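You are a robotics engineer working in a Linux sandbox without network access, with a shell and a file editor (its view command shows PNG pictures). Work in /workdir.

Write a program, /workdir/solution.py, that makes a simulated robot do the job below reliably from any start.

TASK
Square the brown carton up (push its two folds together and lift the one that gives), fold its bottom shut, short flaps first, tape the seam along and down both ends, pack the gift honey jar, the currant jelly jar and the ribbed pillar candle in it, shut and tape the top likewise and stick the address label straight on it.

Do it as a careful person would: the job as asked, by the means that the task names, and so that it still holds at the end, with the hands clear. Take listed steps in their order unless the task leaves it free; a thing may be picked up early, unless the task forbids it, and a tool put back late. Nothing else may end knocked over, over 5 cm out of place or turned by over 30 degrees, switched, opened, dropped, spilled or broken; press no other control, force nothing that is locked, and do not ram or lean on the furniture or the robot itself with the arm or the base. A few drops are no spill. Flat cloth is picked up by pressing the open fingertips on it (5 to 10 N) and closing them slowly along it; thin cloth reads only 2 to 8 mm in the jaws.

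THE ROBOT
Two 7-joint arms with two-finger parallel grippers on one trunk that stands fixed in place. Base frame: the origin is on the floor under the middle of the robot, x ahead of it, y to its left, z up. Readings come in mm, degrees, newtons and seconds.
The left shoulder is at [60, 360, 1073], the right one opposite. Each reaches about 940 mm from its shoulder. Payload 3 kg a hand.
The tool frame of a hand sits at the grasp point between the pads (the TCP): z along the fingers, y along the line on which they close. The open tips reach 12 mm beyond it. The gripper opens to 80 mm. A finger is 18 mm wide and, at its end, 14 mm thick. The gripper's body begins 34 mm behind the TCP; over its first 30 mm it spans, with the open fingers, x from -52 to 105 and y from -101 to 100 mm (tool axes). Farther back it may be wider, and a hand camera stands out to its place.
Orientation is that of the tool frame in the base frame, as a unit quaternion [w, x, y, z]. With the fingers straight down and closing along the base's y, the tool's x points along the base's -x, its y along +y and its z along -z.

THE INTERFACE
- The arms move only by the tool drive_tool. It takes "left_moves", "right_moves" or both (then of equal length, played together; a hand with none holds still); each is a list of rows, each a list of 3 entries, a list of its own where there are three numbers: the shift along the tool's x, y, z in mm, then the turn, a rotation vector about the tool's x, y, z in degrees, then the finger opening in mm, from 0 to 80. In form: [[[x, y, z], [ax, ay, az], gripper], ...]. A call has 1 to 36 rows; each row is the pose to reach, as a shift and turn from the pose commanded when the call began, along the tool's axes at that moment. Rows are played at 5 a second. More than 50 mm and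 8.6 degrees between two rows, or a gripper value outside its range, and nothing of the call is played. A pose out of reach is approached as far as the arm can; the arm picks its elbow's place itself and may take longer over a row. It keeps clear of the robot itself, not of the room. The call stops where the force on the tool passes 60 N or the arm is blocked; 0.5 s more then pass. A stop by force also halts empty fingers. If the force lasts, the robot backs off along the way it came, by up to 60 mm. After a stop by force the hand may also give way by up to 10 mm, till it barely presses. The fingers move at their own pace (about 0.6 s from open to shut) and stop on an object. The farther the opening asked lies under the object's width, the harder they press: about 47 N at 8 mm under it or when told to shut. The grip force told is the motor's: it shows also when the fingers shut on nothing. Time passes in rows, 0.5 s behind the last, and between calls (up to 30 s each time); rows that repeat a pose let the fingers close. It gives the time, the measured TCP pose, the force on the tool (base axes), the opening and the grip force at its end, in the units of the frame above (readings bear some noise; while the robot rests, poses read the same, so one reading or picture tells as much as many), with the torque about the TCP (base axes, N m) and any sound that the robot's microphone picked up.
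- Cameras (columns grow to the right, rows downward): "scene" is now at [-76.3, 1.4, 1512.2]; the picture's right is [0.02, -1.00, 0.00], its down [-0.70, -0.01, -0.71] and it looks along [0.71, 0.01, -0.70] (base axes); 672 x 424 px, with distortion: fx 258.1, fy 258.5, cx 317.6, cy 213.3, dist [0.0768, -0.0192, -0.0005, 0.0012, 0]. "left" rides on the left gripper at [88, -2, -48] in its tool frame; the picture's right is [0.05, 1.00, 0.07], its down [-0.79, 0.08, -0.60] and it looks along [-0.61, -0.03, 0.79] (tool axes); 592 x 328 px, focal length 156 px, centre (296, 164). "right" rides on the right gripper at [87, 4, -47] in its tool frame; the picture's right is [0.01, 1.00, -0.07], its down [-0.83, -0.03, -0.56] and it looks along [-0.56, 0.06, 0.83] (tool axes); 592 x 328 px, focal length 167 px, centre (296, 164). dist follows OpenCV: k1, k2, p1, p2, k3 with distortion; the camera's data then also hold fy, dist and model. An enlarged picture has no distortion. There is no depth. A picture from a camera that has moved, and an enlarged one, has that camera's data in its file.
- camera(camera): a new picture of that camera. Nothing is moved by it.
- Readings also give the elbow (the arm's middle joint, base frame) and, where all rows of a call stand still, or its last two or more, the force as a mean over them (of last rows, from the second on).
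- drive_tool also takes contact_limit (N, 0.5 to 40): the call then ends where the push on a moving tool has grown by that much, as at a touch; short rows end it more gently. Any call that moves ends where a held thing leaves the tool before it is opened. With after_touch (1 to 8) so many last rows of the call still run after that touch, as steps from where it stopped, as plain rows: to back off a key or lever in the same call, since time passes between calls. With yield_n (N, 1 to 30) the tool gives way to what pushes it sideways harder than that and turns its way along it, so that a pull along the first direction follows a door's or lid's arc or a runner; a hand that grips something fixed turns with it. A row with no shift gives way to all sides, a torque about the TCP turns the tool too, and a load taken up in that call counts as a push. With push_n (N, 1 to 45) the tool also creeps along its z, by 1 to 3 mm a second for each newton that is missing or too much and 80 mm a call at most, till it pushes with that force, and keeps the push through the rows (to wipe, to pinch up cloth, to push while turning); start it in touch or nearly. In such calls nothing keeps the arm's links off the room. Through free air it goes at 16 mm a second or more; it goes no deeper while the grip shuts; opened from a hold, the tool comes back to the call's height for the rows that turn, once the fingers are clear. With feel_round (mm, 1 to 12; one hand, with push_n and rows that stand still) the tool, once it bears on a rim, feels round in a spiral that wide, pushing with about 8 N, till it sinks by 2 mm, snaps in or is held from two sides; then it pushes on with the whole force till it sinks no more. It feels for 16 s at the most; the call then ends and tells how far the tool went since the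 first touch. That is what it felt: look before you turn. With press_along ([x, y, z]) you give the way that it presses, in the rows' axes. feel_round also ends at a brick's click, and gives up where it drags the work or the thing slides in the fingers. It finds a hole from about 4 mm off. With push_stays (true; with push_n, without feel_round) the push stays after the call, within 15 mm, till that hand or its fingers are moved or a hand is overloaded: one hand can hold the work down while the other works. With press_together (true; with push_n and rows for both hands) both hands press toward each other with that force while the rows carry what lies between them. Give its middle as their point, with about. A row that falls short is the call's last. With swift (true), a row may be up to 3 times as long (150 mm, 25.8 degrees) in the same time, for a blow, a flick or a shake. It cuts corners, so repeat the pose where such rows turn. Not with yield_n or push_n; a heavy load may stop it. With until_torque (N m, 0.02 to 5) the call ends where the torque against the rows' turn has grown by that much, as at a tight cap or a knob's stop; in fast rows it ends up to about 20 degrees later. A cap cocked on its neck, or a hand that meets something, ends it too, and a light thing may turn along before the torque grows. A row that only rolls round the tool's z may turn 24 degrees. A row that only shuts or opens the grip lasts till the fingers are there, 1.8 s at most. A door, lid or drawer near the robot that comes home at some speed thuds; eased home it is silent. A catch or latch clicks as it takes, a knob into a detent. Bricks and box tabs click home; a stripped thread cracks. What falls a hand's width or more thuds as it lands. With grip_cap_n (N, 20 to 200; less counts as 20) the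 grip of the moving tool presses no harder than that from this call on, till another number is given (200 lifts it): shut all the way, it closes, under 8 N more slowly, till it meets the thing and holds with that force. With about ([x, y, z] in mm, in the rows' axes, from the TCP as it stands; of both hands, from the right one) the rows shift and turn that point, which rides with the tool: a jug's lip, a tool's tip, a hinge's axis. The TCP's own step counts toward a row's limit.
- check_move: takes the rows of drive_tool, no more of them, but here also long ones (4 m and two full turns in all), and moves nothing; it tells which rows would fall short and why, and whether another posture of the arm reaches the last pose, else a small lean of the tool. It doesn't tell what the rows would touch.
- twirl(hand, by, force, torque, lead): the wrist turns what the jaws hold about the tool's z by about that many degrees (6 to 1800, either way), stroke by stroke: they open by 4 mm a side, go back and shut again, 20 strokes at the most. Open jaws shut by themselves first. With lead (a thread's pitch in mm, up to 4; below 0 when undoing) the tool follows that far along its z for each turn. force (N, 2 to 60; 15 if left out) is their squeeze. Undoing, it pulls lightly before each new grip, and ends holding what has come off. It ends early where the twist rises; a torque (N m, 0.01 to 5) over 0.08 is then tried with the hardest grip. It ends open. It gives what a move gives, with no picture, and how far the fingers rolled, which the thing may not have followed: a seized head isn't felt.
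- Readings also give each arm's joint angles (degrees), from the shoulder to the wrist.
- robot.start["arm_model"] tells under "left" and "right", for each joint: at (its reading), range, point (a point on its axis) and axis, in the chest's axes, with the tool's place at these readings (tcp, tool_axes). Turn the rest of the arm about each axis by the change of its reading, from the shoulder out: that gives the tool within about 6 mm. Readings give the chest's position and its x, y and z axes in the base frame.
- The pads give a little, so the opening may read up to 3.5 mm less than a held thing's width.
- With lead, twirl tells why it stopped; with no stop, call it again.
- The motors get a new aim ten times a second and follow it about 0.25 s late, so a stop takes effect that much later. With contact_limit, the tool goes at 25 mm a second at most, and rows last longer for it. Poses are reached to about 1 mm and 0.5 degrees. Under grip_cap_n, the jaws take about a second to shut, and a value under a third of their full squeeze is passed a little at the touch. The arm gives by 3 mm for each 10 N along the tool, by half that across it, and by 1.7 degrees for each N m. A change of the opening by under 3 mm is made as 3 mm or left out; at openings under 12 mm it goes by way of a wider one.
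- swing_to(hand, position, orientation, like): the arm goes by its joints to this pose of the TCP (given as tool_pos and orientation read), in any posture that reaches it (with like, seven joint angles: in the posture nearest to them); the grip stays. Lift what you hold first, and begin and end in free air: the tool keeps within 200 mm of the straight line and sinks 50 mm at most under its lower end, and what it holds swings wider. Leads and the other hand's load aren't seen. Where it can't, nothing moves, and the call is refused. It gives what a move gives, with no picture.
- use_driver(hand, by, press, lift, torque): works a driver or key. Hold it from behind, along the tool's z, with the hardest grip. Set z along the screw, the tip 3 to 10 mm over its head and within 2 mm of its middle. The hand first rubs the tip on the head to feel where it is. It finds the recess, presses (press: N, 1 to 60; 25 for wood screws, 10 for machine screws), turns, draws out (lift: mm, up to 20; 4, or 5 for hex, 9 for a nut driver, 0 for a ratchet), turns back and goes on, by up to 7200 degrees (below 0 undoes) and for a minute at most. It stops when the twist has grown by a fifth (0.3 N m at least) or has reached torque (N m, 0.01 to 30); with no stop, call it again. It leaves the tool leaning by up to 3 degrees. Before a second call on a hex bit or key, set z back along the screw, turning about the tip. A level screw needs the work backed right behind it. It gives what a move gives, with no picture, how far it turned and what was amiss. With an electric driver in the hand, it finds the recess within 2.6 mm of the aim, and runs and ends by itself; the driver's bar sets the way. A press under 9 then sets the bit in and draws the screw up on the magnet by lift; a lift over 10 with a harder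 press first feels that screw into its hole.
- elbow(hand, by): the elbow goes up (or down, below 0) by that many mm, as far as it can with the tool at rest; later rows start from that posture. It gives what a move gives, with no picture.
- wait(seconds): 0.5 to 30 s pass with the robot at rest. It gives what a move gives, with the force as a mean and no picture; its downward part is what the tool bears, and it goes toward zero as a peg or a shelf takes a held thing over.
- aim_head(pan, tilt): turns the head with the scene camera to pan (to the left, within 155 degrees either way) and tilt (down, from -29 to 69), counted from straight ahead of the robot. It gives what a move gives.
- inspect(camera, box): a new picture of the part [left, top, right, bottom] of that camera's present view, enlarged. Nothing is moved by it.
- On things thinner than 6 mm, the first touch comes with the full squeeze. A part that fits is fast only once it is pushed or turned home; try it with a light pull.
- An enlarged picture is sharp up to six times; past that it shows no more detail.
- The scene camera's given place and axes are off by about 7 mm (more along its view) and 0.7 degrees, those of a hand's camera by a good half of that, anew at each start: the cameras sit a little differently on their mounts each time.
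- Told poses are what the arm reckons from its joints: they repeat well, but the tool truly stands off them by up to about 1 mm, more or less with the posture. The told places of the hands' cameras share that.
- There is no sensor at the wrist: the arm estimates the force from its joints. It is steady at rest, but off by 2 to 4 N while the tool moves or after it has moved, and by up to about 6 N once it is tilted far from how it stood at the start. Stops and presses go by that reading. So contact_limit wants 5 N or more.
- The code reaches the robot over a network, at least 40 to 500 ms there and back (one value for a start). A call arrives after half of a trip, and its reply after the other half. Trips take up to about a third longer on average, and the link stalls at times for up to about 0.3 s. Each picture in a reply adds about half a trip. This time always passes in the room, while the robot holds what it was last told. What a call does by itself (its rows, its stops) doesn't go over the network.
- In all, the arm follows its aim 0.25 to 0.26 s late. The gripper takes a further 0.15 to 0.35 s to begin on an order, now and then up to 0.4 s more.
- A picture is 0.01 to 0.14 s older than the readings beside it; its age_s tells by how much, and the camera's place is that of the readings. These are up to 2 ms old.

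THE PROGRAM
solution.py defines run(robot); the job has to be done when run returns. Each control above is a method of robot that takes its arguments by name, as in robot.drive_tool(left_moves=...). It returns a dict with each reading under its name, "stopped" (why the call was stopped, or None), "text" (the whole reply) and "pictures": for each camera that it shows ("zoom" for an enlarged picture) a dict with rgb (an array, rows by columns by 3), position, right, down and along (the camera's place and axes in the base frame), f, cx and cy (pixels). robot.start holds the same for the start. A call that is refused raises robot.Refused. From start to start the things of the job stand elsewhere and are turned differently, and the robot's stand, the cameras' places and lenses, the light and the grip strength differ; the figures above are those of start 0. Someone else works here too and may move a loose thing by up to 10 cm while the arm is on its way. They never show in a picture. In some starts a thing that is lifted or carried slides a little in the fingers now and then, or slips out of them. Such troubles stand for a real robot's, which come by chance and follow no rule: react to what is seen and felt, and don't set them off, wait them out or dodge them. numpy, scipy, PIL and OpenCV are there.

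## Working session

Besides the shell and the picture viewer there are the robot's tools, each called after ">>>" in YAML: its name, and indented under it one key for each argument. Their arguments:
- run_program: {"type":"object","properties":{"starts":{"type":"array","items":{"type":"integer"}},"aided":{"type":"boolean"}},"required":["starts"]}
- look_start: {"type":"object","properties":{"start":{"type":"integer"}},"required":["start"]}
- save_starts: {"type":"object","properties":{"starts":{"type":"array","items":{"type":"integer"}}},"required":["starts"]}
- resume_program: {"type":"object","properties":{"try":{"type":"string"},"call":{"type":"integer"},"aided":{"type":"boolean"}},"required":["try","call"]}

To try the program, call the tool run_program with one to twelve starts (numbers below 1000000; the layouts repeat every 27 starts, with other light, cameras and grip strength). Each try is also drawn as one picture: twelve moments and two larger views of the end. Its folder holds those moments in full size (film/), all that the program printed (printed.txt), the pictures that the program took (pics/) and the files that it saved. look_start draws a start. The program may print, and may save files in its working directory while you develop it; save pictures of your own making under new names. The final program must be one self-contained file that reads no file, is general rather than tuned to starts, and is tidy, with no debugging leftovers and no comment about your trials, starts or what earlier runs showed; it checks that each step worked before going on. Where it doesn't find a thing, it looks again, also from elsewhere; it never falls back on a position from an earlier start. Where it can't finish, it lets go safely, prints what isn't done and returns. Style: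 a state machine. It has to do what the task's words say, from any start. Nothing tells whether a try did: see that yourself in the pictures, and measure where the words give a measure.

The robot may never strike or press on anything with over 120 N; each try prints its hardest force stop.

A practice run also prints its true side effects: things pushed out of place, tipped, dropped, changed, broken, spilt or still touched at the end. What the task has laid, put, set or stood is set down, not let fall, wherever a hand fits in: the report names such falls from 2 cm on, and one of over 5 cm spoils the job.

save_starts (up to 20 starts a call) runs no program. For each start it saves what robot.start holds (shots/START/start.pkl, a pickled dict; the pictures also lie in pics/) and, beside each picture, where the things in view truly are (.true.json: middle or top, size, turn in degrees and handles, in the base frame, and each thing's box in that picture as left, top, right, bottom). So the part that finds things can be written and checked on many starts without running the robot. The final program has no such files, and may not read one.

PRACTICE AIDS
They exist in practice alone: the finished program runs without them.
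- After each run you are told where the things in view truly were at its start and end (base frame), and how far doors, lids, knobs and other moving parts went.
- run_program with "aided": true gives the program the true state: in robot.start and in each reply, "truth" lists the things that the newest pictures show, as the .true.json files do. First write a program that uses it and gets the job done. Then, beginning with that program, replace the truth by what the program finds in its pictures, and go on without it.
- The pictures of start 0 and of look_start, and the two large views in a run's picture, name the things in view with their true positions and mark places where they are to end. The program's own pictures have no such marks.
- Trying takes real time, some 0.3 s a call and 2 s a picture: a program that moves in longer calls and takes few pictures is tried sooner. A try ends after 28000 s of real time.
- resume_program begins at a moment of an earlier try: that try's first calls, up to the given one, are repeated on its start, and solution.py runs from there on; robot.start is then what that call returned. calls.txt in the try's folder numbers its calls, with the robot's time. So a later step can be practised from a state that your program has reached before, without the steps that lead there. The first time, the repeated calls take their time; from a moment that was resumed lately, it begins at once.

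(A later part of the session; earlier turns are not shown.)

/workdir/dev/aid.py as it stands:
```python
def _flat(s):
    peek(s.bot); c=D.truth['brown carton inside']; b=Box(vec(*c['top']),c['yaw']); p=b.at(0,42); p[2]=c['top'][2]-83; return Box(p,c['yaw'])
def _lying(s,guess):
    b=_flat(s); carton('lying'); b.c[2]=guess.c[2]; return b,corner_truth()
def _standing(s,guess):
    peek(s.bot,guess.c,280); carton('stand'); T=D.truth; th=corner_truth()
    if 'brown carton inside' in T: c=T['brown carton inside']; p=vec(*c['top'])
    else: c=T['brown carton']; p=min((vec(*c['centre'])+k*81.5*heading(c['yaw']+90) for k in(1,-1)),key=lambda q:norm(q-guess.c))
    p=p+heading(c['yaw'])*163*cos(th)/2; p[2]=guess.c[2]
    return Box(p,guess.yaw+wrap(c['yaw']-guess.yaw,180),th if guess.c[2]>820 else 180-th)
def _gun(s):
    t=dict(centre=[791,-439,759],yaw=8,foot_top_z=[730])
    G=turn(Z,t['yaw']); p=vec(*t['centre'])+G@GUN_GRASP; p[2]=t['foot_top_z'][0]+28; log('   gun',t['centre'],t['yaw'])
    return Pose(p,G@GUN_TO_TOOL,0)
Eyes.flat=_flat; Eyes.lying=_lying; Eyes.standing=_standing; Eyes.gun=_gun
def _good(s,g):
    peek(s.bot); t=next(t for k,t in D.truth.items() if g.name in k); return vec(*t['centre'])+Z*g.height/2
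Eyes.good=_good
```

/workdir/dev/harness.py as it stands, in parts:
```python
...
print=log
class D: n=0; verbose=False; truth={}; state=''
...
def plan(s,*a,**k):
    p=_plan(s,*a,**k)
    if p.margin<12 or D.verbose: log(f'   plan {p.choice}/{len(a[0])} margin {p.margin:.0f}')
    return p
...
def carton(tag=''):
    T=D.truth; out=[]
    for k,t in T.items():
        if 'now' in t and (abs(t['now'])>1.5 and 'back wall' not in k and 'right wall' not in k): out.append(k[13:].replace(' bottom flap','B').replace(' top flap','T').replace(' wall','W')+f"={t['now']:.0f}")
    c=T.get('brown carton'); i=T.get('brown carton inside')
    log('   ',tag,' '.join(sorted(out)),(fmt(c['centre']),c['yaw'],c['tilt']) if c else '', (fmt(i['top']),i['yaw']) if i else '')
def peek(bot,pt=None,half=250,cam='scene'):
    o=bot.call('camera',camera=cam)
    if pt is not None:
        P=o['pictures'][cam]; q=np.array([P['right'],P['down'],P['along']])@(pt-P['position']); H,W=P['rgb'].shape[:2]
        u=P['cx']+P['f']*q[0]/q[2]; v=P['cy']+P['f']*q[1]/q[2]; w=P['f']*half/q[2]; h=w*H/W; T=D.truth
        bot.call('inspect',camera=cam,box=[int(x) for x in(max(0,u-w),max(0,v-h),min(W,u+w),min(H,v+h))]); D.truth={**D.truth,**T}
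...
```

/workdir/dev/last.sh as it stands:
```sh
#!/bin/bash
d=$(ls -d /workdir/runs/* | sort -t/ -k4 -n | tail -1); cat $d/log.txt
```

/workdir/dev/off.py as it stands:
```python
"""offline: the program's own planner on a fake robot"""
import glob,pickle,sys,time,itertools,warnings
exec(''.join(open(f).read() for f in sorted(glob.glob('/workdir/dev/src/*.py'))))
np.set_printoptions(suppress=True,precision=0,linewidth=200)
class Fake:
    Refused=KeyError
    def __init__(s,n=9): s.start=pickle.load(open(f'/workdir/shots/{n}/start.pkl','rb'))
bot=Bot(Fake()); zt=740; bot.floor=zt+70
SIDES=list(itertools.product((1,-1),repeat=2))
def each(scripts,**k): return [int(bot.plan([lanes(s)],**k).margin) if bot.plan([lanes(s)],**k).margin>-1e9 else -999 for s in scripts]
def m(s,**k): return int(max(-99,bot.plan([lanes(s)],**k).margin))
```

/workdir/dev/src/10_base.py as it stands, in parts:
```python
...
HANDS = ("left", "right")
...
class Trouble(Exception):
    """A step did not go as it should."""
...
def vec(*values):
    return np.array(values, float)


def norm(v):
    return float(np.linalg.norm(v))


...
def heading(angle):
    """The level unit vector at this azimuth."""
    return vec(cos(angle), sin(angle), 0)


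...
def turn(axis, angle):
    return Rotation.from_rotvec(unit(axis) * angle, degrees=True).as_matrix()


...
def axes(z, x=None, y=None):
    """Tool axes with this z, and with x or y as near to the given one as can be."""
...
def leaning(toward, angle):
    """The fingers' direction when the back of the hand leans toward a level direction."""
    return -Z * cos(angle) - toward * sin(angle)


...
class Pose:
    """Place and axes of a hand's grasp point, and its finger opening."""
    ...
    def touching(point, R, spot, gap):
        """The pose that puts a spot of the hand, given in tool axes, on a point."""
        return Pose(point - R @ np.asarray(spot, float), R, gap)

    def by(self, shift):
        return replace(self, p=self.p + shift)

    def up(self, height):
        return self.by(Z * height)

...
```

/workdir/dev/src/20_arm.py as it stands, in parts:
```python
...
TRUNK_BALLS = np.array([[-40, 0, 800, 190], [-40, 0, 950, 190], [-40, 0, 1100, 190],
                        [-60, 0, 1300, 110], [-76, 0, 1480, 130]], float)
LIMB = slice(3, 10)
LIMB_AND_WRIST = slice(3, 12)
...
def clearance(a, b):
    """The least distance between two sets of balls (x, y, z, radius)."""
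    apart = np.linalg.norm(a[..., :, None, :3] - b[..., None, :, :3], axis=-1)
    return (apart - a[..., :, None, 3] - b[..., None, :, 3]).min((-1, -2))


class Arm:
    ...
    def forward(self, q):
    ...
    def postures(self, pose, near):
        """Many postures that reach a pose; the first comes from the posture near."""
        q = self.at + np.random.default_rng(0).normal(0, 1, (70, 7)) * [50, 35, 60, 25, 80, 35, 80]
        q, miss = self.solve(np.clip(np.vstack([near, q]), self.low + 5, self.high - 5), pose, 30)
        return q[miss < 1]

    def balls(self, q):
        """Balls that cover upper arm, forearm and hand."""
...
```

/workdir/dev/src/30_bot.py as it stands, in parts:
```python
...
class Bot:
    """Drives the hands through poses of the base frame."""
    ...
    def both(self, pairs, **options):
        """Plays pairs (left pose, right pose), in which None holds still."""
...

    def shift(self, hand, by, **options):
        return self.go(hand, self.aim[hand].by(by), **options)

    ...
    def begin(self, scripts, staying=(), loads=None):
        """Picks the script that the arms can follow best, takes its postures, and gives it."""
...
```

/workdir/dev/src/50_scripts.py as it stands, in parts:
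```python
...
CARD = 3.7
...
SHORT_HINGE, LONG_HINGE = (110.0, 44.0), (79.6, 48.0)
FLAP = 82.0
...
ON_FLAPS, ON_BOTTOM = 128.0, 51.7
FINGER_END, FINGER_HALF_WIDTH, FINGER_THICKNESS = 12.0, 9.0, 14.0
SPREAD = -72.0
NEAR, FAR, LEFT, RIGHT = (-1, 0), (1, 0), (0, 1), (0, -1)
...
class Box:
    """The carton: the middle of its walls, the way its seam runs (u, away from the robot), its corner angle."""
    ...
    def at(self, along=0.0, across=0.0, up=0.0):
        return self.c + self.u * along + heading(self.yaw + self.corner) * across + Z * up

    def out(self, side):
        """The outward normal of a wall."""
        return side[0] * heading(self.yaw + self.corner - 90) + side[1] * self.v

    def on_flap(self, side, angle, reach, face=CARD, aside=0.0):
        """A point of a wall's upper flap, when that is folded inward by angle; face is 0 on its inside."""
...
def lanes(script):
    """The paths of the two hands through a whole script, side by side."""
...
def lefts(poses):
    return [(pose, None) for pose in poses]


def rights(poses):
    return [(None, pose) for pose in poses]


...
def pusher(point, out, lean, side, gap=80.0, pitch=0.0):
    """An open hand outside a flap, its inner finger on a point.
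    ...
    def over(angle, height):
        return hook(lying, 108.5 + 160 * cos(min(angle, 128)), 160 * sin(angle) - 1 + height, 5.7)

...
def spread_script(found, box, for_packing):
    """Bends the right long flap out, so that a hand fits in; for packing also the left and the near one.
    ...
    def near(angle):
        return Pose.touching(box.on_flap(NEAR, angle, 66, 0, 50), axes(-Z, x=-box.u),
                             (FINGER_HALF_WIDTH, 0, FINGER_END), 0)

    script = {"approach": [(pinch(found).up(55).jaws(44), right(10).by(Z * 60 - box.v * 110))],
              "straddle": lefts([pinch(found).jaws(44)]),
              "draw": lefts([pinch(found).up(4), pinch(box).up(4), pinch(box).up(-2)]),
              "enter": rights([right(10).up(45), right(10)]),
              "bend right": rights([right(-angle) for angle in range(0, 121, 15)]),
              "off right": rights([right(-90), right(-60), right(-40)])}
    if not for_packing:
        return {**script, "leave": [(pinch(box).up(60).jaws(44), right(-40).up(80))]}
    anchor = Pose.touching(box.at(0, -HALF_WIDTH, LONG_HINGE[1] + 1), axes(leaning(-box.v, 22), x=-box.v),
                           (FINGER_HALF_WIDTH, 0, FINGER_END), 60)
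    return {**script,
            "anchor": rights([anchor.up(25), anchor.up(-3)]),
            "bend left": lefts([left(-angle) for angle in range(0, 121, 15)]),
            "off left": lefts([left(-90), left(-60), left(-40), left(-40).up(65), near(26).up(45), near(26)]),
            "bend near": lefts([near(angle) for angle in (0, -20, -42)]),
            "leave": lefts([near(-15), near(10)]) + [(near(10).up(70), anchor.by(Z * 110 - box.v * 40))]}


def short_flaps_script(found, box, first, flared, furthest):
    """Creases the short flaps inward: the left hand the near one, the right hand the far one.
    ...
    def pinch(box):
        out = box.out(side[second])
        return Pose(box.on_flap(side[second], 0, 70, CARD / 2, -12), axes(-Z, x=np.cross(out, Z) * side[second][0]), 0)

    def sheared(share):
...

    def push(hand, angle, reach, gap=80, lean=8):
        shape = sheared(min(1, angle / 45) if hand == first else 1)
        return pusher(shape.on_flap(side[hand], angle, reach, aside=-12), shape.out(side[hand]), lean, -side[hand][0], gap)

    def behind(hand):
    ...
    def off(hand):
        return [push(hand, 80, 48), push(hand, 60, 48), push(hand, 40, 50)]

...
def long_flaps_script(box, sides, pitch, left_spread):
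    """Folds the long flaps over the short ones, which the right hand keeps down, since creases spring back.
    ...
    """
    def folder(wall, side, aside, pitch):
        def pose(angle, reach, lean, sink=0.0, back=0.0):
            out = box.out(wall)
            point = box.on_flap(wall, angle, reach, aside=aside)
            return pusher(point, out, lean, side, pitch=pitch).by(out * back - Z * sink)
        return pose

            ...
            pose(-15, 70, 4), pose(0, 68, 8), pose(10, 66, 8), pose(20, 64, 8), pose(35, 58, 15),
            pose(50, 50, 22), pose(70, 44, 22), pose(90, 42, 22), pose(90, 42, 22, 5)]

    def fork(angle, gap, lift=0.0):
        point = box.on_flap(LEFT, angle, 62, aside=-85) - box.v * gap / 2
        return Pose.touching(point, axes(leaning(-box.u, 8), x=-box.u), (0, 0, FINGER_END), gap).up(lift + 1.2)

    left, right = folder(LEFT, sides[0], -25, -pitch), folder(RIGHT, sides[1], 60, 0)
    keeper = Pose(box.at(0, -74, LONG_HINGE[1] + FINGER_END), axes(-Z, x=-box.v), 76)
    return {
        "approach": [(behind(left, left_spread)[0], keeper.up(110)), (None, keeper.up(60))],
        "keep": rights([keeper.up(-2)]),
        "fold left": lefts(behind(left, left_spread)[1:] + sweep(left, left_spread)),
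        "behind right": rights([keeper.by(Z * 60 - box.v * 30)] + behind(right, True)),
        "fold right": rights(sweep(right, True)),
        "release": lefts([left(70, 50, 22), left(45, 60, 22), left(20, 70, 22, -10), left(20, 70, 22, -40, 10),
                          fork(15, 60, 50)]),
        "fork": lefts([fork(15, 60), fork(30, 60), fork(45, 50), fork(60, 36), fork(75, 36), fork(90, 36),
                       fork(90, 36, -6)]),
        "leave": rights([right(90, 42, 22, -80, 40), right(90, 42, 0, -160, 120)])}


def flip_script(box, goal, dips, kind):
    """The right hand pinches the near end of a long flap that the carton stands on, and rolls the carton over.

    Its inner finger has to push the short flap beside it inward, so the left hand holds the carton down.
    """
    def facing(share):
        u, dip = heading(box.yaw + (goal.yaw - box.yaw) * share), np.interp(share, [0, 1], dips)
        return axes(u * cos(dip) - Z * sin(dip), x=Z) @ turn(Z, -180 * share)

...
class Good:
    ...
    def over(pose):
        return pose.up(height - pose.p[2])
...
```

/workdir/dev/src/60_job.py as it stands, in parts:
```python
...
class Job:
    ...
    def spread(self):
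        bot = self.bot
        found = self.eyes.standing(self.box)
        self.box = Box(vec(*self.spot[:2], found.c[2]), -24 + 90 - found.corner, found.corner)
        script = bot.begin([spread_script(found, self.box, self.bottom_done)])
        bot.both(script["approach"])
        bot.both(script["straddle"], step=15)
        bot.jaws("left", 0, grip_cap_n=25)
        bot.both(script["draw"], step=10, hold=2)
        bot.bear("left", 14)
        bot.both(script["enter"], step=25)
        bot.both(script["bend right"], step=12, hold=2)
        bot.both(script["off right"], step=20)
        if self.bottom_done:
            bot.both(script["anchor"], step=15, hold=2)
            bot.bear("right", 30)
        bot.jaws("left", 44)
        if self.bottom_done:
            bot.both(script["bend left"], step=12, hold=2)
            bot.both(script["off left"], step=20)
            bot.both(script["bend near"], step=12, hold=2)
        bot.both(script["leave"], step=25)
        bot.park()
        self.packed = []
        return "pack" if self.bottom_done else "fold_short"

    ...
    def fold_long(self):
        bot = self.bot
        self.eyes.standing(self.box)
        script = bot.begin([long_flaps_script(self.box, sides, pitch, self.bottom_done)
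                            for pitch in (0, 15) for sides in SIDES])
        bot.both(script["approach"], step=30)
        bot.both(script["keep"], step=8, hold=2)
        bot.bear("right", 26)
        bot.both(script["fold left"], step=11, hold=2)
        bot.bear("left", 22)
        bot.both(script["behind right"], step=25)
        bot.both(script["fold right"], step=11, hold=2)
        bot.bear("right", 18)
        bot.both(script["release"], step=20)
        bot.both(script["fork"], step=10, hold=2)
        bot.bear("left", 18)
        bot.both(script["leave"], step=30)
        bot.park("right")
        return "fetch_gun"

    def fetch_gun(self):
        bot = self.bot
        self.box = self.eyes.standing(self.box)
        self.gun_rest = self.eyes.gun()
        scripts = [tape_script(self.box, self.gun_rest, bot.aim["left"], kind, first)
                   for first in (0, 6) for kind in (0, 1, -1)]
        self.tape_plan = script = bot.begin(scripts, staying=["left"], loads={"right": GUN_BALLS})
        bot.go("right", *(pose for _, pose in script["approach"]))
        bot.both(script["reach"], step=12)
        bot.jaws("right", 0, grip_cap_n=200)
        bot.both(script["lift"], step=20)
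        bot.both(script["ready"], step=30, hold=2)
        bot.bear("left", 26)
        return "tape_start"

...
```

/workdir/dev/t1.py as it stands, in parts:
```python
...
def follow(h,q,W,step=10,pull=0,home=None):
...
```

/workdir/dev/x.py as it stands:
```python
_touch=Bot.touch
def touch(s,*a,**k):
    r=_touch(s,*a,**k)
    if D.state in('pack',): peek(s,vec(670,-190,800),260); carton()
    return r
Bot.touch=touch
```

```bash
cd /workdir/dev; python - <<'E'
p='src/50_scripts.py'; s=open(p).read()
s=s.replace('''        out = box.out(side[second])
        return Pose(box.on_flap(side[second], 0, 70, CARD / 2, -12), axes(-Z, x=np.cross(out, Z) * side[second][0]), 0)
''','''        right = -heading(box.yaw + box.corner)
        return Pose(box.on_flap(side[second], 0, 70, CARD / 2, -12), axes(leaning(right, PP * side[second][0]), x=right), 0)
''').replace('''        return pusher(shape.on_flap(side[hand], angle, reach, aside=-12), shape.out(side[hand]), lean, -side[hand][0], gap)
''','''        point, out = shape.on_flap(side[hand], angle, reach, aside=-12), shape.out(side[hand])
        return pusher(point, out, lean, 1, gap) if hand == "left" else pusher(point, out, 0, -1, gap, PR)
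''').replace("gap=80, lean=8):\n        shape","gap=80, lean=12):\n        shape")
open(p,'w').write(s)
E
cat > t3.py <<'E'
from off import *
import off
zt=740;bot.floor=zt+60
for off.PP,off.PR in ((0,0),(15,0),(15,10)):
 print(off.PP,off.PR,end=' ')
 for x,y in ((686,-189),(665,-150),(665,-230),(640,-120),(640,-260)):
    b=Box(vec(x,y,zt+ON_FLAPS),-24)
    print([m(short_flaps_script(b,b,f,0,105)) for f in HANDS],end=' ')
 print()
print(short_flaps_script(b,b,'right',0,105)['crease first'][-1][1].R[:,2]@b.v)
E
python t3.py
```

```text
0 0 [9, 12] [8, 11] [4, 6] [6, 9] [0, 2] 
15 0 [9, 15] [8, 19] [4, 12] [6, 15] [0, 6] 
15 10 [9, 16] [8, 19] [4, 12] [6, 15] [0, 6] 
0.17364817766693036
```

```bash
cd /workdir/dev; sed -i 's/PP \* side/15 * side/; s/gap, PR)/gap, 8)/' src/50_scripts.py; cat >> off.py <<'E'
def why(s,**k):
    p=bot.plan([lanes(s)],**k); names=['aloft']+[f'{n}{i}' for n,part in s.items() for i in range(len(part))]; B={}; out=[f'{p.margin:.0f}']
    for h in p.paths:
        A=bot.arms[h]; tr,mg=A.follow(p.postures[h][None],p.paths[h],bot.floor); q=tr[0]; B[h]=A.balls(q)
        sp=np.minimum(q-A.low,A.high-q); sp[:,3]=np.minimum(sp[:,3],q[:,3]-28); i,j=np.unravel_index(sp.argmin(),sp.shape)
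        tk=clearance(B[h][:,LIMB],TRUNK_BALLS)/2
        out.append(f'{h} {mg[0]:.0f} (j{j+1} {sp.min():.0f} @{names[i]}; trunk {tk.min():.0f} @{names[tk.argmin()]})')
    if len(B)==2:
        a=np.minimum(clearance(B['left'][:,LIMB_AND_WRIST],B['right'][:,3:]),clearance(B['left'][:,3:],B['right'][:,LIMB_AND_WRIST])); out.append(f'apart {a.min():.0f} @{names[a.argmin()]}')
    return ' | '.join(out)
E
cat > t3.py <<'E'
from off import *
zt=740;bot.floor=zt+60
for x,y in ((665,-150),(640,-260)):
    b=Box(vec(x,y,zt+ON_FLAPS),-24)
    for f in HANDS: print(why(short_flaps_script(b,b,f,0,105)))
E
python t3.py
```

```text
9 | left 9 (j7 9 @leave3; trunk 43 @crease first7) | right 44 (j4 44 @behind second1; trunk 112 @aloft) | apart 55 @crease first0
19 | left 19 (j7 19 @leave3; trunk 20 @crease second7) | right 35 (j4 35 @draw1; trunk 115 @aloft) | apart 37 @behind second0
0 | left 0 (j7 0 @anchor3; trunk 27 @crease first7) | right 56 (j4 56 @behind second1; trunk 120 @aloft) | apart 29 @crease first0
6 | left 6 (j7 6 @leave3; trunk 13 @crease second7) | right 49 (j4 49 @draw1; trunk 120 @aloft) | apart 18 @behind second0
```

```bash
cd /workdir/dev; python b.py -r 44 spread -s take_label -v pack,fold_short,fold_long
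```

```text
resume 044_start9 call 30
```

>>> resume_program:
  try: "044_start9"
  call: 30
  aided: true

```text
start 9: the program ran to its end; ended at 195 s after 56 calls; force stops 1, the hardest at 64 N; side effects: parcel left bottom is still touched; parcel back bottom is still touched; parcel front bottom is still touched; parcel right bottom is still touched; picture: runs/057_start9/film.png
truly, at the start (base frame, mm): gift honey jar middle [807.0, 313.0, 765.0], turned -30.0 degrees; brown carton inside top [646.0, -42.0, 814.0], turned -86.0 degrees; currant jelly jar middle [709.0, 159.0, 765.0], turned -72.0 degrees; ribbed pillar candle middle [638.0, 315.0, 760.0], turned -141.0 degrees; address label middle [903.0, 125.0, 805.0], turned -94.0 degrees; brown carton front bottom flap middle [599.0, -45.0, 732.0], turned to 0.0 degrees (shut 90.0, open 0.0); brown carton left bottom flap middle [601.0, -15.0, 739.0], turned to 0.0 degrees (shut 90.0, open 0.0); brown carton back bottom flap middle [611.0, -205.0, 741.0], turned to 0.0 degrees (shut 90.0, open 0.0); brown carton left wall middle [686.0, -9.0, 739.0], turned to 2.0 degrees (shut 90.0, open 0.0); brown carton back wall middle [699.0, -198.0, 741.0], turned to 178.0 degrees (shut 90.0, open 0.0); brown carton left top flap middle [770.0, -3.0, 739.0], turned to 0.0 degrees (shut 90.0, open 0.0); brown carton front top flap middle [776.0, -32.0, 732.0], turned to 0.0 degrees (shut 90.0, open 0.0); brown carton back top flap middle [788.0, -192.0, 741.0], turned to 0.0 degrees (shut 90.0, open 0.0); parcel string ball middle [789.0, 449.0, 760.0], turned -117.0 degrees
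truly, at the end (base frame, mm): brown carton middle [627.0, -231.0, 859.0], turned -21.0 degrees; gift honey jar middle [807.0, 313.0, 765.0], turned -30.0 degrees; brown carton inside top [656.0, -157.0, 904.0], turned -21.0 degrees; currant jelly jar middle [709.0, 159.0, 765.0], turned -72.0 degrees; ribbed pillar candle middle [638.0, 315.0, 760.0], turned -141.0 degrees; address label middle [903.0, 125.0, 805.0], turned -94.0 degrees; brown carton front bottom flap middle [611.0, -271.0, 907.0], turned to -86.8 degrees (shut 90.0, open 0.0); brown carton back bottom flap middle [687.0, -85.0, 955.0], turned to 2.6 degrees (shut 90.0, open 0.0); brown carton back wall middle [689.0, -80.0, 866.0], turned to 91.2 degrees (shut 90.0, open 0.0); brown carton right bottom flap middle [731.0, -186.0, 931.0], turned to 53.6 degrees (shut 90.0, open 0.0); brown carton left bottom flap middle [591.0, -132.0, 908.0], turned to 87.4 degrees (shut 90.0, open 0.0); brown carton right wall middle [762.0, -196.0, 862.0], turned to 88.8 degrees (shut 90.0, open 0.0); brown carton front top flap middle [629.0, -225.0, 770.0], turned to 4.3 degrees (shut 90.0, open 0.0); brown carton left wall middle [554.0, -115.0, 862.0], turned to 88.8 degrees (shut 90.0, open 0.0); brown carton back top flap middle [691.0, -76.0, 777.0], turned to -0.7 degrees (shut 90.0, open 0.0); brown carton right top flap middle [764.0, -192.0, 777.0], turned to -0.0 degrees (shut 90.0, open 0.0)
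truly, parts that move: brown carton front bottom flap turns from 90 (shut) to 0 (open) degrees: 0 at the start, -135.3 to 0.1 on the way, -86.8 at the end; brown carton left bottom flap turns from 90 (shut) to 0 (open) degrees: 0 at the start, -1.1 to 112.4 on the way, 87.4 at the end; brown carton back bottom flap turns from 90 (shut) to 0 (open) degrees: 0 at the start, -1.3 to 3.3 on the way, 2.6 at the end; brown carton left wall turns from 90 (shut) to 0 (open) degrees: 2 at the start, 2 to 89.3 on the way, 88.8 at the end; brown carton back wall turns from 90 (shut) to 0 (open) degrees: 178 at the start, 90.7 to 178 on the way, 91.2 at the end; brown carton left top flap turns from 90 (shut) to 0 (open) degrees: 0 at the start, 0 to 0 on the way, -0 at the end; brown carton front top flap turns from 90 (shut) to 0 (open) degrees: 0 at the start, -0.7 to 4.4 on the way, 4.3 at the end; brown carton back top flap turns from 90 (shut) to 0 (open) degrees: 0 at the start, -0.7 to 0.5 on the way, -0.7 at the end
```

```bash
cd /workdir/dev; ./last.sh | cut -c1-130; python mont.py -c 5 -w 330 'pics/*zoom.png'
```

```text
== spread @30 t=71
    stand  ('626,-220,859', -24.0, 90) ('660,-146,901', -24.0)
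== fold_short @50 t=116
    stand frontB=-74 ('630,-224,859', -22.0, 90) ('661,-149,901', -22.0)
   plan 0/1 margin 19
 [55] fold_short:6 l 554,-119,1028 F1,1,-1 g43 r 813,-214,1048 F-0,-1,1 g0
 [56] fold_short:7 l 554,-119,972 F0,0,0 g43
 [57] fold_short:8 l 554,-119,972 F0,0,0 g3
 [58] fold_short:9 l 557,-116,972 F0,-1,2 g3
 [61] fold_short:11 r 799,-208,977 F-0,0,1 g0
 [62] fold_short:12 r 770,-203,908 F-3,-4,8 g80
 [63] fold_short:13 r 812,-222,920 F2,-1,7 g80
 [68] fold_short:15 l 559,-115,972 F0,-0,0 g16
 [69] fold_short:16 l 526,-101,977 F0,1,0 g0
 [70] fold_short:17 l 552,-113,895 F2,2,5 g80
 [71] fold_short:18 l 535,-105,1024 F0,1,-2 g80 r 811,-222,1038 F-0,-1,-2 g80
== fold_long @74 t=172
    stand frontB=-73 ('636,-218,859', -21.0, 90) ('665,-141,901', -21.0)
   plan 0/8 margin 22
 [80] fold_long:5 l 709,9,1042 F1,1,-1 g80 r 634,-218,979 F0,1,-1 g76
 [81] fold_long:6 r 636,-217,923 F-0,-0,11 g76
 [84] fold_long:8 l 695,-34,961 F1,2,1 g80 STOP  row 21 (left hand): the force on the tool passed its limit at 64

           ~~~~~~~~~^^^^^^^^^^^^^^^^^^^^
  File "solution.py", line 272, in move
    if self._play({hand: poses[:count] for hand, poses in rows.items()}, arguments):
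       ~~~~~~~~~~^^^^^^^^^^^^^^^^^^^^^^^^^^^^^^^^^^^^^^^^^^^^^^^^^^^^^^^^^^^^^^^^^^
  File "solution.py", line 297, in _play
    raise Trouble(stopped)
<run_path>.Trouble: stopped in row 21 (left hand): the force on the tool passed its limit at 64 N (the readings are from after the

[-1. 48. 39. 77. -2. 59.  3.] [  6.  18.   6. 118.  -2.  43. -50.]
    end backB=3 frontB=-87 frontT=4 leftB=87 leftW=89 rightB=54 ('627,-231,859', -21.0, 88) ('656,-156,904', -21.0)
/workdir/runs/057_start9 (1320, 207) ['045_zoom.png', '071_zoom.png', '101_zoom.png', '113_zoom.png']
```

View /tmp/m.png

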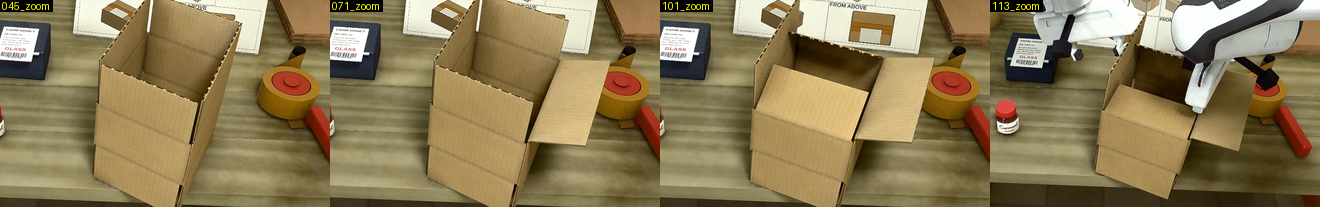

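```bash
cd /workdir/dev; python - <<'E'
p='src/60_job.py'; s=open(p).read()
s=s.replace('''        self.eyes.standing(self.box)
        script = bot.begin([long''','''        self.box = self.eyes.standing(self.box)
        script = bot.begin([long''')
for k in ("bend right","bend left","bend near"): s=s.replace(f'bot.both(script["{k}"], step=12, hold=2)',f'bot.gently(script["{k}"])')
for k in ("crease first","crease second","fork"): s=s.replace(f'bot.both(script["{k}"], step=10, hold=2)',f'bot.gently(script["{k}"])')
for k in ("fold left","fold right"): s=s.replace(f'bot.both(script["{k}"], step=11, hold=2)',f'bot.gently(script["{k}"])')
s=s.replace('bot.both(script["keep"], step=8, hold=2)','bot.gently(script["keep"])').replace('bot.both(script["straddle"], step=15)','bot.gently(script["straddle"], 8)')
open(p,'w').write(s)
p='src/30_bot.py'; s=open(p).read()
s=s.replace('''    def shift(self''','''    def gently(self, pairs, limit=26):
        """Plays pairs slowly, and gives up where a hand meets more resistance than limit."""
        if self.both(pairs, step=10, hold=2, contact_limit=limit):
            raise Trouble("a hand met something in its way")

    def shift(self''')
open(p,'w').write(s)
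E
sed -i 's/box.at(0, -74, LONG/box.at(0, -73.5, LONG/' src/50_scripts.py; python b.py -r 57 fold_long -s take_label -v pack,fold_long
```

```text
resume 057_start9 call 74
```

>>> resume_program:
  try: "057_start9"
  call: 74
  aided: true

```text
start 9: the program ran to its end; ended at 223 s after 21 calls; force stops 0; side effects: parcel back bottom is still touched; parcel right bottom is still touched; parcel front bottom is still touched; picture: runs/058_start9/film.png
truly, at the start (base frame, mm): gift honey jar middle [807.0, 313.0, 765.0], turned -30.0 degrees; brown carton inside top [646.0, -42.0, 814.0], turned -86.0 degrees; currant jelly jar middle [709.0, 159.0, 765.0], turned -72.0 degrees; ribbed pillar candle middle [638.0, 315.0, 760.0], turned -141.0 degrees; address label middle [903.0, 125.0, 805.0], turned -94.0 degrees; brown carton front bottom flap middle [599.0, -45.0, 732.0], turned to 0.0 degrees (shut 90.0, open 0.0); brown carton left bottom flap middle [601.0, -15.0, 739.0], turned to 0.0 degrees (shut 90.0, open 0.0); brown carton back bottom flap middle [611.0, -205.0, 741.0], turned to 0.0 degrees (shut 90.0, open 0.0); brown carton left wall middle [686.0, -9.0, 739.0], turned to 2.0 degrees (shut 90.0, open 0.0); brown carton back wall middle [699.0, -198.0, 741.0], turned to 178.0 degrees (shut 90.0, open 0.0); brown carton left top flap middle [770.0, -3.0, 739.0], turned to 0.0 degrees (shut 90.0, open 0.0); brown carton front top flap middle [776.0, -32.0, 732.0], turned to 0.0 degrees (shut 90.0, open 0.0); brown carton back top flap middle [788.0, -192.0, 741.0], turned to 0.0 degrees (shut 90.0, open 0.0); parcel string ball middle [789.0, 449.0, 760.0], turned -117.0 degrees
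truly, at the end (base frame, mm): brown carton middle [648.0, -218.0, 859.0], turned -20.0 degrees; gift honey jar middle [807.0, 313.0, 765.0], turned -30.0 degrees; brown carton inside top [677.0, -141.0, 901.0], turned -20.0 degrees; currant jelly jar middle [709.0, 159.0, 765.0], turned -72.0 degrees; ribbed pillar candle middle [638.0, 315.0, 760.0], turned -141.0 degrees; address label middle [903.0, 125.0, 805.0], turned -94.0 degrees; brown carton front bottom flap middle [639.0, -243.0, 877.0], turned to -138.8 degrees (shut 90.0, open 0.0); brown carton back wall middle [712.0, -67.0, 859.0], turned to 92.4 degrees (shut 90.0, open 0.0); brown carton back bottom flap middle [697.0, -105.0, 907.0], turned to 90.3 degrees (shut 90.0, open 0.0); brown carton left bottom flap middle [613.0, -119.0, 903.0], turned to 90.0 degrees (shut 90.0, open 0.0); brown carton right bottom flap middle [750.0, -167.0, 889.0], turned to 110.5 degrees (shut 90.0, open 0.0); brown carton right wall middle [785.0, -181.0, 859.0], turned to 87.6 degrees (shut 90.0, open 0.0); brown carton front top flap middle [648.0, -218.0, 770.0], turned to -0.6 degrees (shut 90.0, open 0.0); brown carton left wall middle [575.0, -103.0, 859.0], turned to 87.6 degrees (shut 90.0, open 0.0); brown carton back top flap middle [711.0, -69.0, 770.0], turned to 3.1 degrees (shut 90.0, open 0.0); brown carton right top flap middle [785.0, -181.0, 774.0], turned to -0.0 degrees (shut 90.0, open 0.0)
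truly, parts that move: brown carton front bottom flap turns from 90 (shut) to 0 (open) degrees: 0 at the start, -138.8 to 0.1 on the way, -138.8 at the end; brown carton left bottom flap turns from 90 (shut) to 0 (open) degrees: 0 at the start, -1.1 to 112.4 on the way, 90 at the end; brown carton back bottom flap turns from 90 (shut) to 0 (open) degrees: 0 at the start, -1.4 to 90.3 on the way, 90.3 at the end; brown carton left wall turns from 90 (shut) to 0 (open) degrees: 2 at the start, 2 to 88.1 on the way, 87.6 at the end; brown carton back wall turns from 90 (shut) to 0 (open) degrees: 178 at the start, 91.9 to 178 on the way, 92.4 at the end; brown carton left top flap turns from 90 (shut) to 0 (open) degrees: 0 at the start, 0 to 0 on the way, -0 at the end; brown carton front top flap turns from 90 (shut) to 0 (open) degrees: 0 at the start, -1.5 to 1.3 on the way, -0.6 at the end; brown carton back top flap turns from 90 (shut) to 0 (open) degrees: 0 at the start, -0.2 to 3.1 on the way, 3.1 at the end
```

```bash
cd /workdir/dev; ./last.sh | cut -c1-130; python mont.py -c 5 -w 330 'pics/*zoom.png'
```

```text
== fold_long @74 t=172
    stand frontB=-73 ('636,-218,859', -21.0, 90) ('665,-141,901', -21.0)
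   plan 0/8 margin 22
 [80] fold_long:5 l 705,21,1043 F0,1,-0 g80 r 638,-210,979 F0,1,0 g76
 [81] gently:2 r 639,-210,921 F-1,-1,7 g75
 [84] gently:2 l 679,-51,904 F-1,-5,10 g80
 [87] fold_long:10 r 635,-382,932 F-1,1,-0 g80
 [88] gently:2 r 687,-249,901 F-1,-1,7 g80
Traceback (most recent call last):
  File "solution.py", line 1158, in run
    state=job.step(state) if hasattr(job,'step') else getattr(job,state)()
                                                      ~~~~~~~~~~~~~~~~~~^^
  File "solution.py", line 1023, in fold_long
    bot.bear("right", 18)
    ~~~~~~~~^^^^^^^^^^^^^
  File "solution.py", line 334, in bear
    raise Trouble(f"the {hand} hand finds nothing firm to press on")
<run_path>.Trouble: the right hand finds nothing firm to press on

[ 1. 51. 39. 81. -7. 52.  9.] [ -11.   28.   19.  115.   22.   29. -171.]
    end backB=90 backT=3 frontB=-139 leftB=90 leftW=88 rightB=110 ('648,-218,859', -20.0, 90) ('677,-141,901', -20.0)
/workdir/runs/058_start9 (660, 207) ['103_zoom.png', '125_zoom.png']
```

View /tmp/m.png

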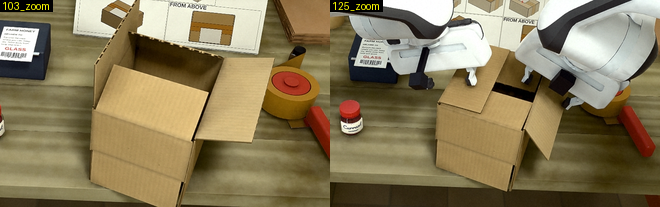

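```bash
cd /workdir/dev; python - <<'E'
p='src/50_scripts.py'; s=open(p).read()
i=s.index('    def folder(wall'); j=s.index('def flip_script')
s=s[:i]+'''    def scooping(wall, side, aside, pitch, spread):
        """The flap lies between the jaws of a leaning hand, whose outer finger lifts it and folds it over."""
        out = box.out(wall)
        R = turn(out, pitch) @ axes(leaning(out, 33), y=out * side)

        def pose(angle, reach, gap, corner=0.0):
            spot = (-FINGER_HALF_WIDTH * np.sign(round(R[2, 0], 3)), side * (gap / 2 + corner), FINGER_END)
            return Pose.touching(box.on_flap(wall, angle, reach, aside=aside), R, spot, gap)

        lifting = [pose(angle, FLAP, 80).by(R[:, 2] * 28) for angle in (SPREAD, -60, -46, -33)] if spread else []
        poses = lifting + [pose(-15, 56, 70), pose(0, 58, 60), pose(20, 58, 44), pose(40, 55, 40), pose(57, 54, 40),
                           pose(72, 40, 30, FINGER_THICKNESS), pose(90, 40, 0, FINGER_THICKNESS)]
        first = poses[0].by(out * (32 if spread else 6))
        return [first.up(70), first], poses + [poses[-1].up(-5)]

    def fork(angle, gap, lift=0.0):
        point = box.on_flap(LEFT, angle, 62, aside=-85) - box.v * gap / 2
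        return Pose.touching(point, axes(leaning(-box.u, 8), x=-box.u), (0, 0, FINGER_END), gap).up(lift + 1.2)

    behind_left, left = scooping(LEFT, sides[0], -45, -pitch, left_spread)
    behind_right, right = scooping(RIGHT, sides[1], 60, 0, True)
    keeper = Pose.touching(box.at(0, -82.5, LONG_HINGE[1]), axes(leaning(-box.v, 8), x=-box.v),
                           (FINGER_HALF_WIDTH, 0, FINGER_END), 76)
    return {
        "approach": [(behind_left[0], keeper.up(110)), (behind_left[1], keeper.up(60))],
        "keep": rights([keeper.up(-2)]),
        "fold left": lefts(left),
        "behind right": rights([keeper.by(Z * 45 - box.v * 45)] + behind_right),
        "fold right": rights(right),
        "release": lefts([left[-1].by(Z * 70 + box.v * 40), fork(12, 60, 50)]),
        "fork": lefts([fork(12, 60), fork(30, 60), fork(45, 50), fork(60, 36), fork(75, 36), fork(90, 36),
                       fork(90, 36, -6)]),
        "leave": rights([right[-1].by(Z * 80 - box.v * 40), right[-1].by(Z * 150 - box.v * 130)])}


'''+s[j:]
open(p,'w').write(s)
E
cat > t3.py <<'E'
from off import *
zt=740;bot.floor=zt+60
for x,y in ((686,-189),(665,-150),(665,-230),(640,-120)):
  for h in (ON_BOTTOM,ON_FLAPS):
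    b=Box(vec(x,y,zt+h),-24); top=h<100
    print(x,y,h,[m(long_flaps_script(b,s,0,top)) for s in SIDES])
E
python t3.py; cat > x.py <<'E'
_touch=Bot.touch
def touch(s,*a,**k):
    r=_touch(s,*a,**k)
    if D.state in('pack',): peek(s,vec(670,-160,800),260); carton()
    return r
Bot.touch=touch
_bear=Bot.bear
def bear(s,*a,**k):
    r=_bear(s,*a,**k)
    if D.state in('fold_long',): peek(s,vec(670,-160,860),300); carton()
Bot.bear=bear
E
python b.py -r 57 fold_long -s take_label -v pack,fold_long
```

```text
686 -189 51.7 [22, 22, 17, 17]
686 -189 128.0 [22, 22, 22, 22]
665 -150 51.7 [22, 22, 20, 20]
665 -150 128.0 [22, 22, 22, 22]
665 -230 51.7 [22, 22, 17, 17]
665 -230 128.0 [22, 22, 22, 22]
640 -120 51.7 [22, 22, 22, 22]
640 -120 128.0 [22, 22, 22, 22]
resume 057_start9 call 74
```

>>> resume_program:
  try: "057_start9"
  call: 74
  aided: true

```text
start 9: the program ran to its end; ended at 473 s after 134 calls; force stops 0; side effects: parcel back is still touched; parcel back top is still touched; picture: runs/059_start9/film.png
truly, at the start (base frame, mm): gift honey jar middle [807.0, 313.0, 765.0], turned -30.0 degrees; brown carton inside top [646.0, -42.0, 814.0], turned -86.0 degrees; currant jelly jar middle [709.0, 159.0, 765.0], turned -72.0 degrees; ribbed pillar candle middle [638.0, 315.0, 760.0], turned -141.0 degrees; address label middle [903.0, 125.0, 805.0], turned -94.0 degrees; brown carton front bottom flap middle [599.0, -45.0, 732.0], turned to 0.0 degrees (shut 90.0, open 0.0); brown carton left bottom flap middle [601.0, -15.0, 739.0], turned to 0.0 degrees (shut 90.0, open 0.0); brown carton back bottom flap middle [611.0, -205.0, 741.0], turned to 0.0 degrees (shut 90.0, open 0.0); brown carton left wall middle [686.0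, -9.0, 739.0], turned to 2.0 degrees (shut 90.0, open 0.0); brown carton back wall middle [699.0, -198.0, 741.0], turned to 178.0 degrees (shut 90.0, open 0.0); brown carton left top flap middle [770.0, -3.0, 739.0], turned to 0.0 degrees (shut 90.0, open 0.0); brown carton front top flap middle [776.0, -32.0, 732.0], turned to 0.0 degrees (shut 90.0, open 0.0); brown carton back top flap middle [788.0, -192.0, 741.0], turned to 0.0 degrees (shut 90.0, open 0.0); parcel string ball middle [789.0, 449.0, 760.0], turned -117.0 degrees
truly, at the end (base frame, mm): brown carton middle [700.0, -76.0, 780.0], turned -26.0 degrees; gift honey jar middle [807.0, 313.0, 765.0], turned -30.0 degrees; currant jelly jar middle [709.0, 159.0, 765.0], turned -72.0 degrees; ribbed pillar candle middle [638.0, 315.0, 760.0], turned -141.0 degrees; address label middle [903.0, 125.0, 805.0], turned -94.0 degrees; brown carton back top flap middle [617.0, -260.0, 843.0], turned to -68.8 degrees (shut 90.0, open 0.0); brown carton back wall middle [634.0, -226.0, 780.0], turned to 92.4 degrees (shut 90.0, open 0.0); brown carton left top flap middle [571.0, -104.0, 865.0], turned to 7.8 degrees (shut 90.0, open 0.0); brown carton back bottom flap middle [651.0, -190.0, 732.0], turned to 90.1 degrees (shut 90.0, open 0.0); brown carton front top flap middle [716.0, -44.0, 846.0], turned to -64.0 degrees (shut 90.0, open 0.0); brown carton right top flap middle [767.0, -200.0, 865.0], turned to -0.0 degrees (shut 90.0, open 0.0); brown carton right wall middle [767.0, -200.0, 780.0], turned to 87.6 degrees (shut 90.0, open 0.0); brown carton right bottom flap middle [730.0, -184.0, 736.0], turned to 89.8 degrees (shut 90.0, open 0.0); brown carton left wall middle [566.0, -102.0, 780.0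], turned to 87.6 degrees (shut 90.0, open 0.0); brown carton left bottom flap middle [603.0, -119.0, 736.0], turned to 89.8 degrees (shut 90.0, open 0.0); brown carton front bottom flap middle [682.0, -113.0, 732.0], turned to 90.1 degrees (shut 90.0, open 0.0)
truly, parts that move: brown carton front bottom flap turns from 90 (shut) to 0 (open) degrees: 0 at the start, -98 to 90.3 on the way, 90.1 at the end; brown carton left bottom flap turns from 90 (shut) to 0 (open) degrees: 0 at the start, 0 to 90 on the way, 89.8 at the end; brown carton back bottom flap turns from 90 (shut) to 0 (open) degrees: 0 at the start, -1.3 to 90.3 on the way, 90.1 at the end; brown carton left wall turns from 90 (shut) to 0 (open) degrees: 2 at the start, 2 to 88.1 on the way, 87.6 at the end; brown carton back wall turns from 90 (shut) to 0 (open) degrees: 178 at the start, 91.9 to 178 on the way, 92.4 at the end; brown carton left top flap turns from 90 (shut) to 0 (open) degrees: 0 at the start, 0 to 21.7 on the way, 7.8 at the end; brown carton front top flap turns from 90 (shut) to 0 (open) degrees: 0 at the start, -122.4 to 3.9 on the way, -64 at the end; brown carton back top flap turns from 90 (shut) to 0 (open) degrees: 0 at the start, -130.9 to 1.3 on the way, -68.8 at the end
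```

```bash
cd /workdir/dev; ./last.sh | cut -c1-130; python mont.py -c 5 -w 330 'pics/*zoom.png'
```

```text
== fold_long @74 t=172
    stand frontB=-73 ('636,-218,859', -21.0, 90) ('665,-141,901', -21.0)
   plan 0/8 margin 22
 [81] fold_long:5 l 656,-52,989 F1,1,1 g69 r 639,-211,980 F0,-1,-1 g76
 [82] gently:2 r 640,-211,924 F1,-0,11 g75
     frontB=-98 frontT=-2 leftB=87 leftW=88 rightB=86 ('631,-205,859', -23.0, 90) ('663,-130,901', -23.0)
 [88] gently:2 l 641,-95,927 F1,3,5 g1
     backB=90 frontB=-98 leftB=90 leftW=88 rightB=90 ('632,-208,859', -23.0, 90) ('664,-133,901', -23.0)
 [94] fold_long:10 r 669,-300,937 F0,-1,0 g80
 [95] gently:2 r 710,-193,926 F0,-1,5 g0
     backB=90 frontB=90 leftB=90 leftW=88 rightB=90 ('632,-210,859', -23.0, 90) ('664,-135,901', -23.0)
 [100] fold_long:13 l 612,-72,1026 F1,1,-1 g60
 [101] gently:2 l 592,-118,923 F-0,5,12 g36
     backB=90 frontB=90 frontT=2 leftB=90 leftW=88 rightB=90 ('632,-212,859', -23.0, 90) ('664,-137,901', -23.0)
 [105] fold_long:16 r 663,-316,1072 F1,-1,-1 g0
== fetch_gun @107 t=240
    stand backB=90 backT=-2 frontB=86 frontT=4 leftB=90 leftW=88 rightB=90 ('631,-214,859', -23.0, 90) ('663,-139,901', -23.0)
   gun [791, -439, 759] 8
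== tape_start @118 t=265
 [119] find_wall:3 r 807,-200,1053 F1,-3,-4 g22 STOP  row 15 (right hand): the force on the tool changed by as much as
 [123] press:2 r 800,-199,1056 F9,-6,-4 g22 heard: rip
 [124] press:2 r 801,-199,1078 F5,-4,-5 g22 heard: rip
 [125] press:2 r 801,-199,1099 F6,-5,-5 g22 heard: rip
 [126] climb:7 r 801,-198,1115 F2,-2,-4 g22 heard: rip
 [130] press:2 r 777,-186,1115 F2,-2,8 g22 heard: rip
 [131] press:2 r 758,-178,1116 F2,-2,8 g22 heard: rip
== tape_finish @136 t=298
 [138] press:2 r 715,-160,1118 F2,-1,6 g22 heard: rip
 [139] press:2 r 673,-143,1118 F1,-2,4 g22 heard: rip
 [140] press:2 r 622,-122,1116 F1,-2,4 g22 heard: rip
 [141] press:2 r 562,-97,1106 F3,-2,6 g22 heard: rip
 [142] press:2 r 506,-73,1090 F2,-2,8 g22 heard: rip
 [143] press:2 r 455,-52,1070 F0,-2,8 g22 heard: rip
 [145] find_wall:3 r 424,-39,1042 F0,-1,-4 g22 heard: rip STOP  row 6 (right hand): the force on the tool changed by as much as 
 [150] press:2 r 429,-40,1020 F-5,3,-3 g22 heard: rip
 [151] press:2 r 430,-40,998 F-6,1,-3 g22 heard: rip
== tape_cut @151 t=328
 [153] cut:4 r 462,-53,1022 F-7,2,-4 g22 heard: snap
== return_gun @154 t=333
 [157] return_gun:4 r 738,-464,759 F0,-0,-2 g22 STOP  row 7 (right hand): the force on the tool changed by as much as 
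== pinch_flap @162 t=358
    stand  ('640,-215,859', -21.0, 90) ('669,-139,901', -21.0)
   plan 0/3 margin 6
== turn_over @175 t=382
== spread @184 t=416
    stand  ('716,-110,780', -20.0, 90) 
^^^^^^^^^^^^^^^^^^^^^^^^^^^^^
  File "solution.py", line 310, in both
    return self.move(**paths, **options)
           ~~~~~~~~~^^^^^^^^^^^^^^^^^^^^
  File "solution.py", line 272, in move
    if self._play({hand: poses[:count] for hand, poses in rows.items()}, arguments):
       ~~~~~~~~~~^^^^^^^^^^^^^^^^^^^^^^^^^^^^^^^^^^^^^^^^^^^^^^^^^^^^^^^^^^^^^^^^^^
  File "solution.py", line 295, in _play
    raise Trouble(f"the {short[0]} hand fell short")
<run_path>.Trouble: the left hand fell short

[33. 36.  5. 86. -3. 58. 13.] [ -9.  27.  22. 126.  28.  18. -81.]
    end backB=90 backT=-69 frontB=90 frontT=-64 leftB=90 leftT=8 leftW=88 rightB=90 ('700,-76,780', -26.0, 90) 
/workdir/runs/059_start9 (1650, 414) ['104_zoom.png', '117_zoom.png', '123_zoom.png', '130_zoom.png', '135_zoom.png', '140_zoom.png', '201_zoom.png', '225_zoom.png', '249_zoom.png']
```

View /tmp/m.png

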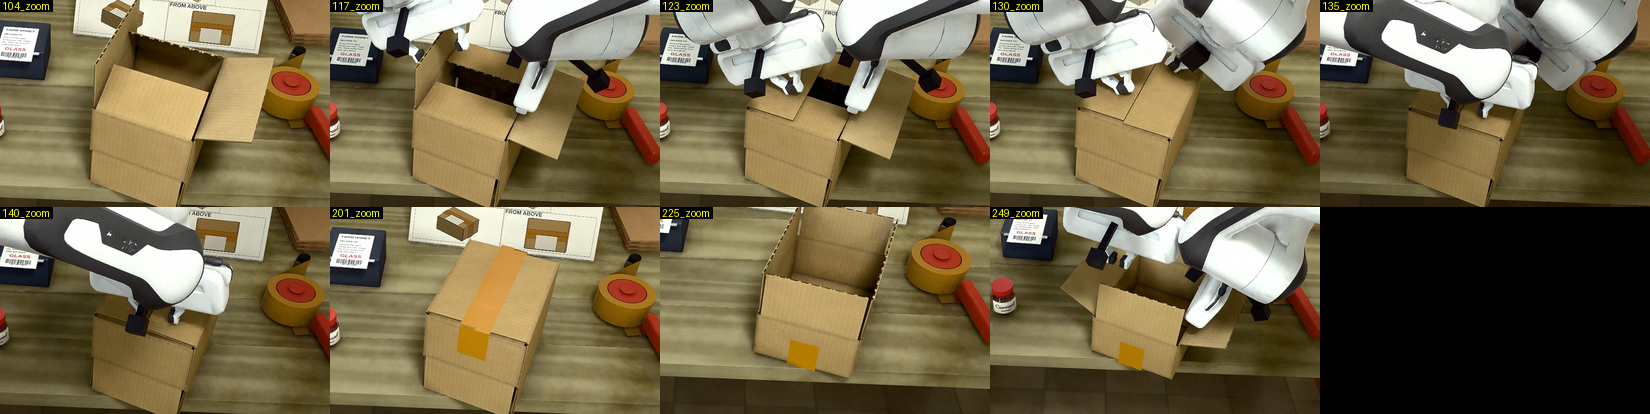

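```bash
cd /workdir/dev; cat > t3.py <<'E'
from off import *
ql=vec(33,36,5,86,-3,58,13); qr=vec(-9,27,22,126,28,18,-81)
a=bot.arms['left'].balls(ql[None])[0]; b=bot.arms['right'].balls(qr[None])[0]
d=np.linalg.norm(a[:,None,:3]-b[None,:,:3],axis=2)-a[:,None,3]-b[None,:,3]
for k in np.argsort(d,None)[:5]: print(np.unravel_index(k,d.shape),d.flat[k])
print(bot.arms['left'].forward(ql[None])[0])
zt=730;bot.floor=zt+60;B=Box(vec(665,-150,zt+ON_BOTTOM),-26,92); s=spread_script(B,B,True); print(why(s)); print([p[0].p for p in s['off left']])
E
python t3.py; tail -8 ../runs/059_start9/calls.txt; grep -n "fell short\|falls short\|short" ../runs/059_start9/printed.txt | tail -3
```

```text
(np.int64(13), np.int64(12)) 60.00612484184231
(np.int64(13), np.int64(9)) 61.630159180117005
(np.int64(13), np.int64(11)) 65.09341556607762
(np.int64(13), np.int64(16)) 70.48356016520222
(np.int64(13), np.int64(15)) 78.0793771487186
[[627. -68. 941.]]
22 | left 50 (j2 50 @bend left8; trunk 77 @off left5) | right 43 (j4 43 @leave2; trunk 118 @enter0) | apart 56 @off left4
[array([693.,  16., 842.]), array([689.,   9., 872.]), array([683.,  -3., 888.]), array([683.,  -3., 953.]), array([621., -72., 942.]), array([621., -72., 897.])]
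201 456.5 s drive_tool
202 457.9 s drive_tool
203 459.2 s drive_tool
204 461.7 s drive_tool
205 468.7 s drive_tool
206 472.5 s drive_tool
207 472.7 s camera
208 472.9 s inspect
```

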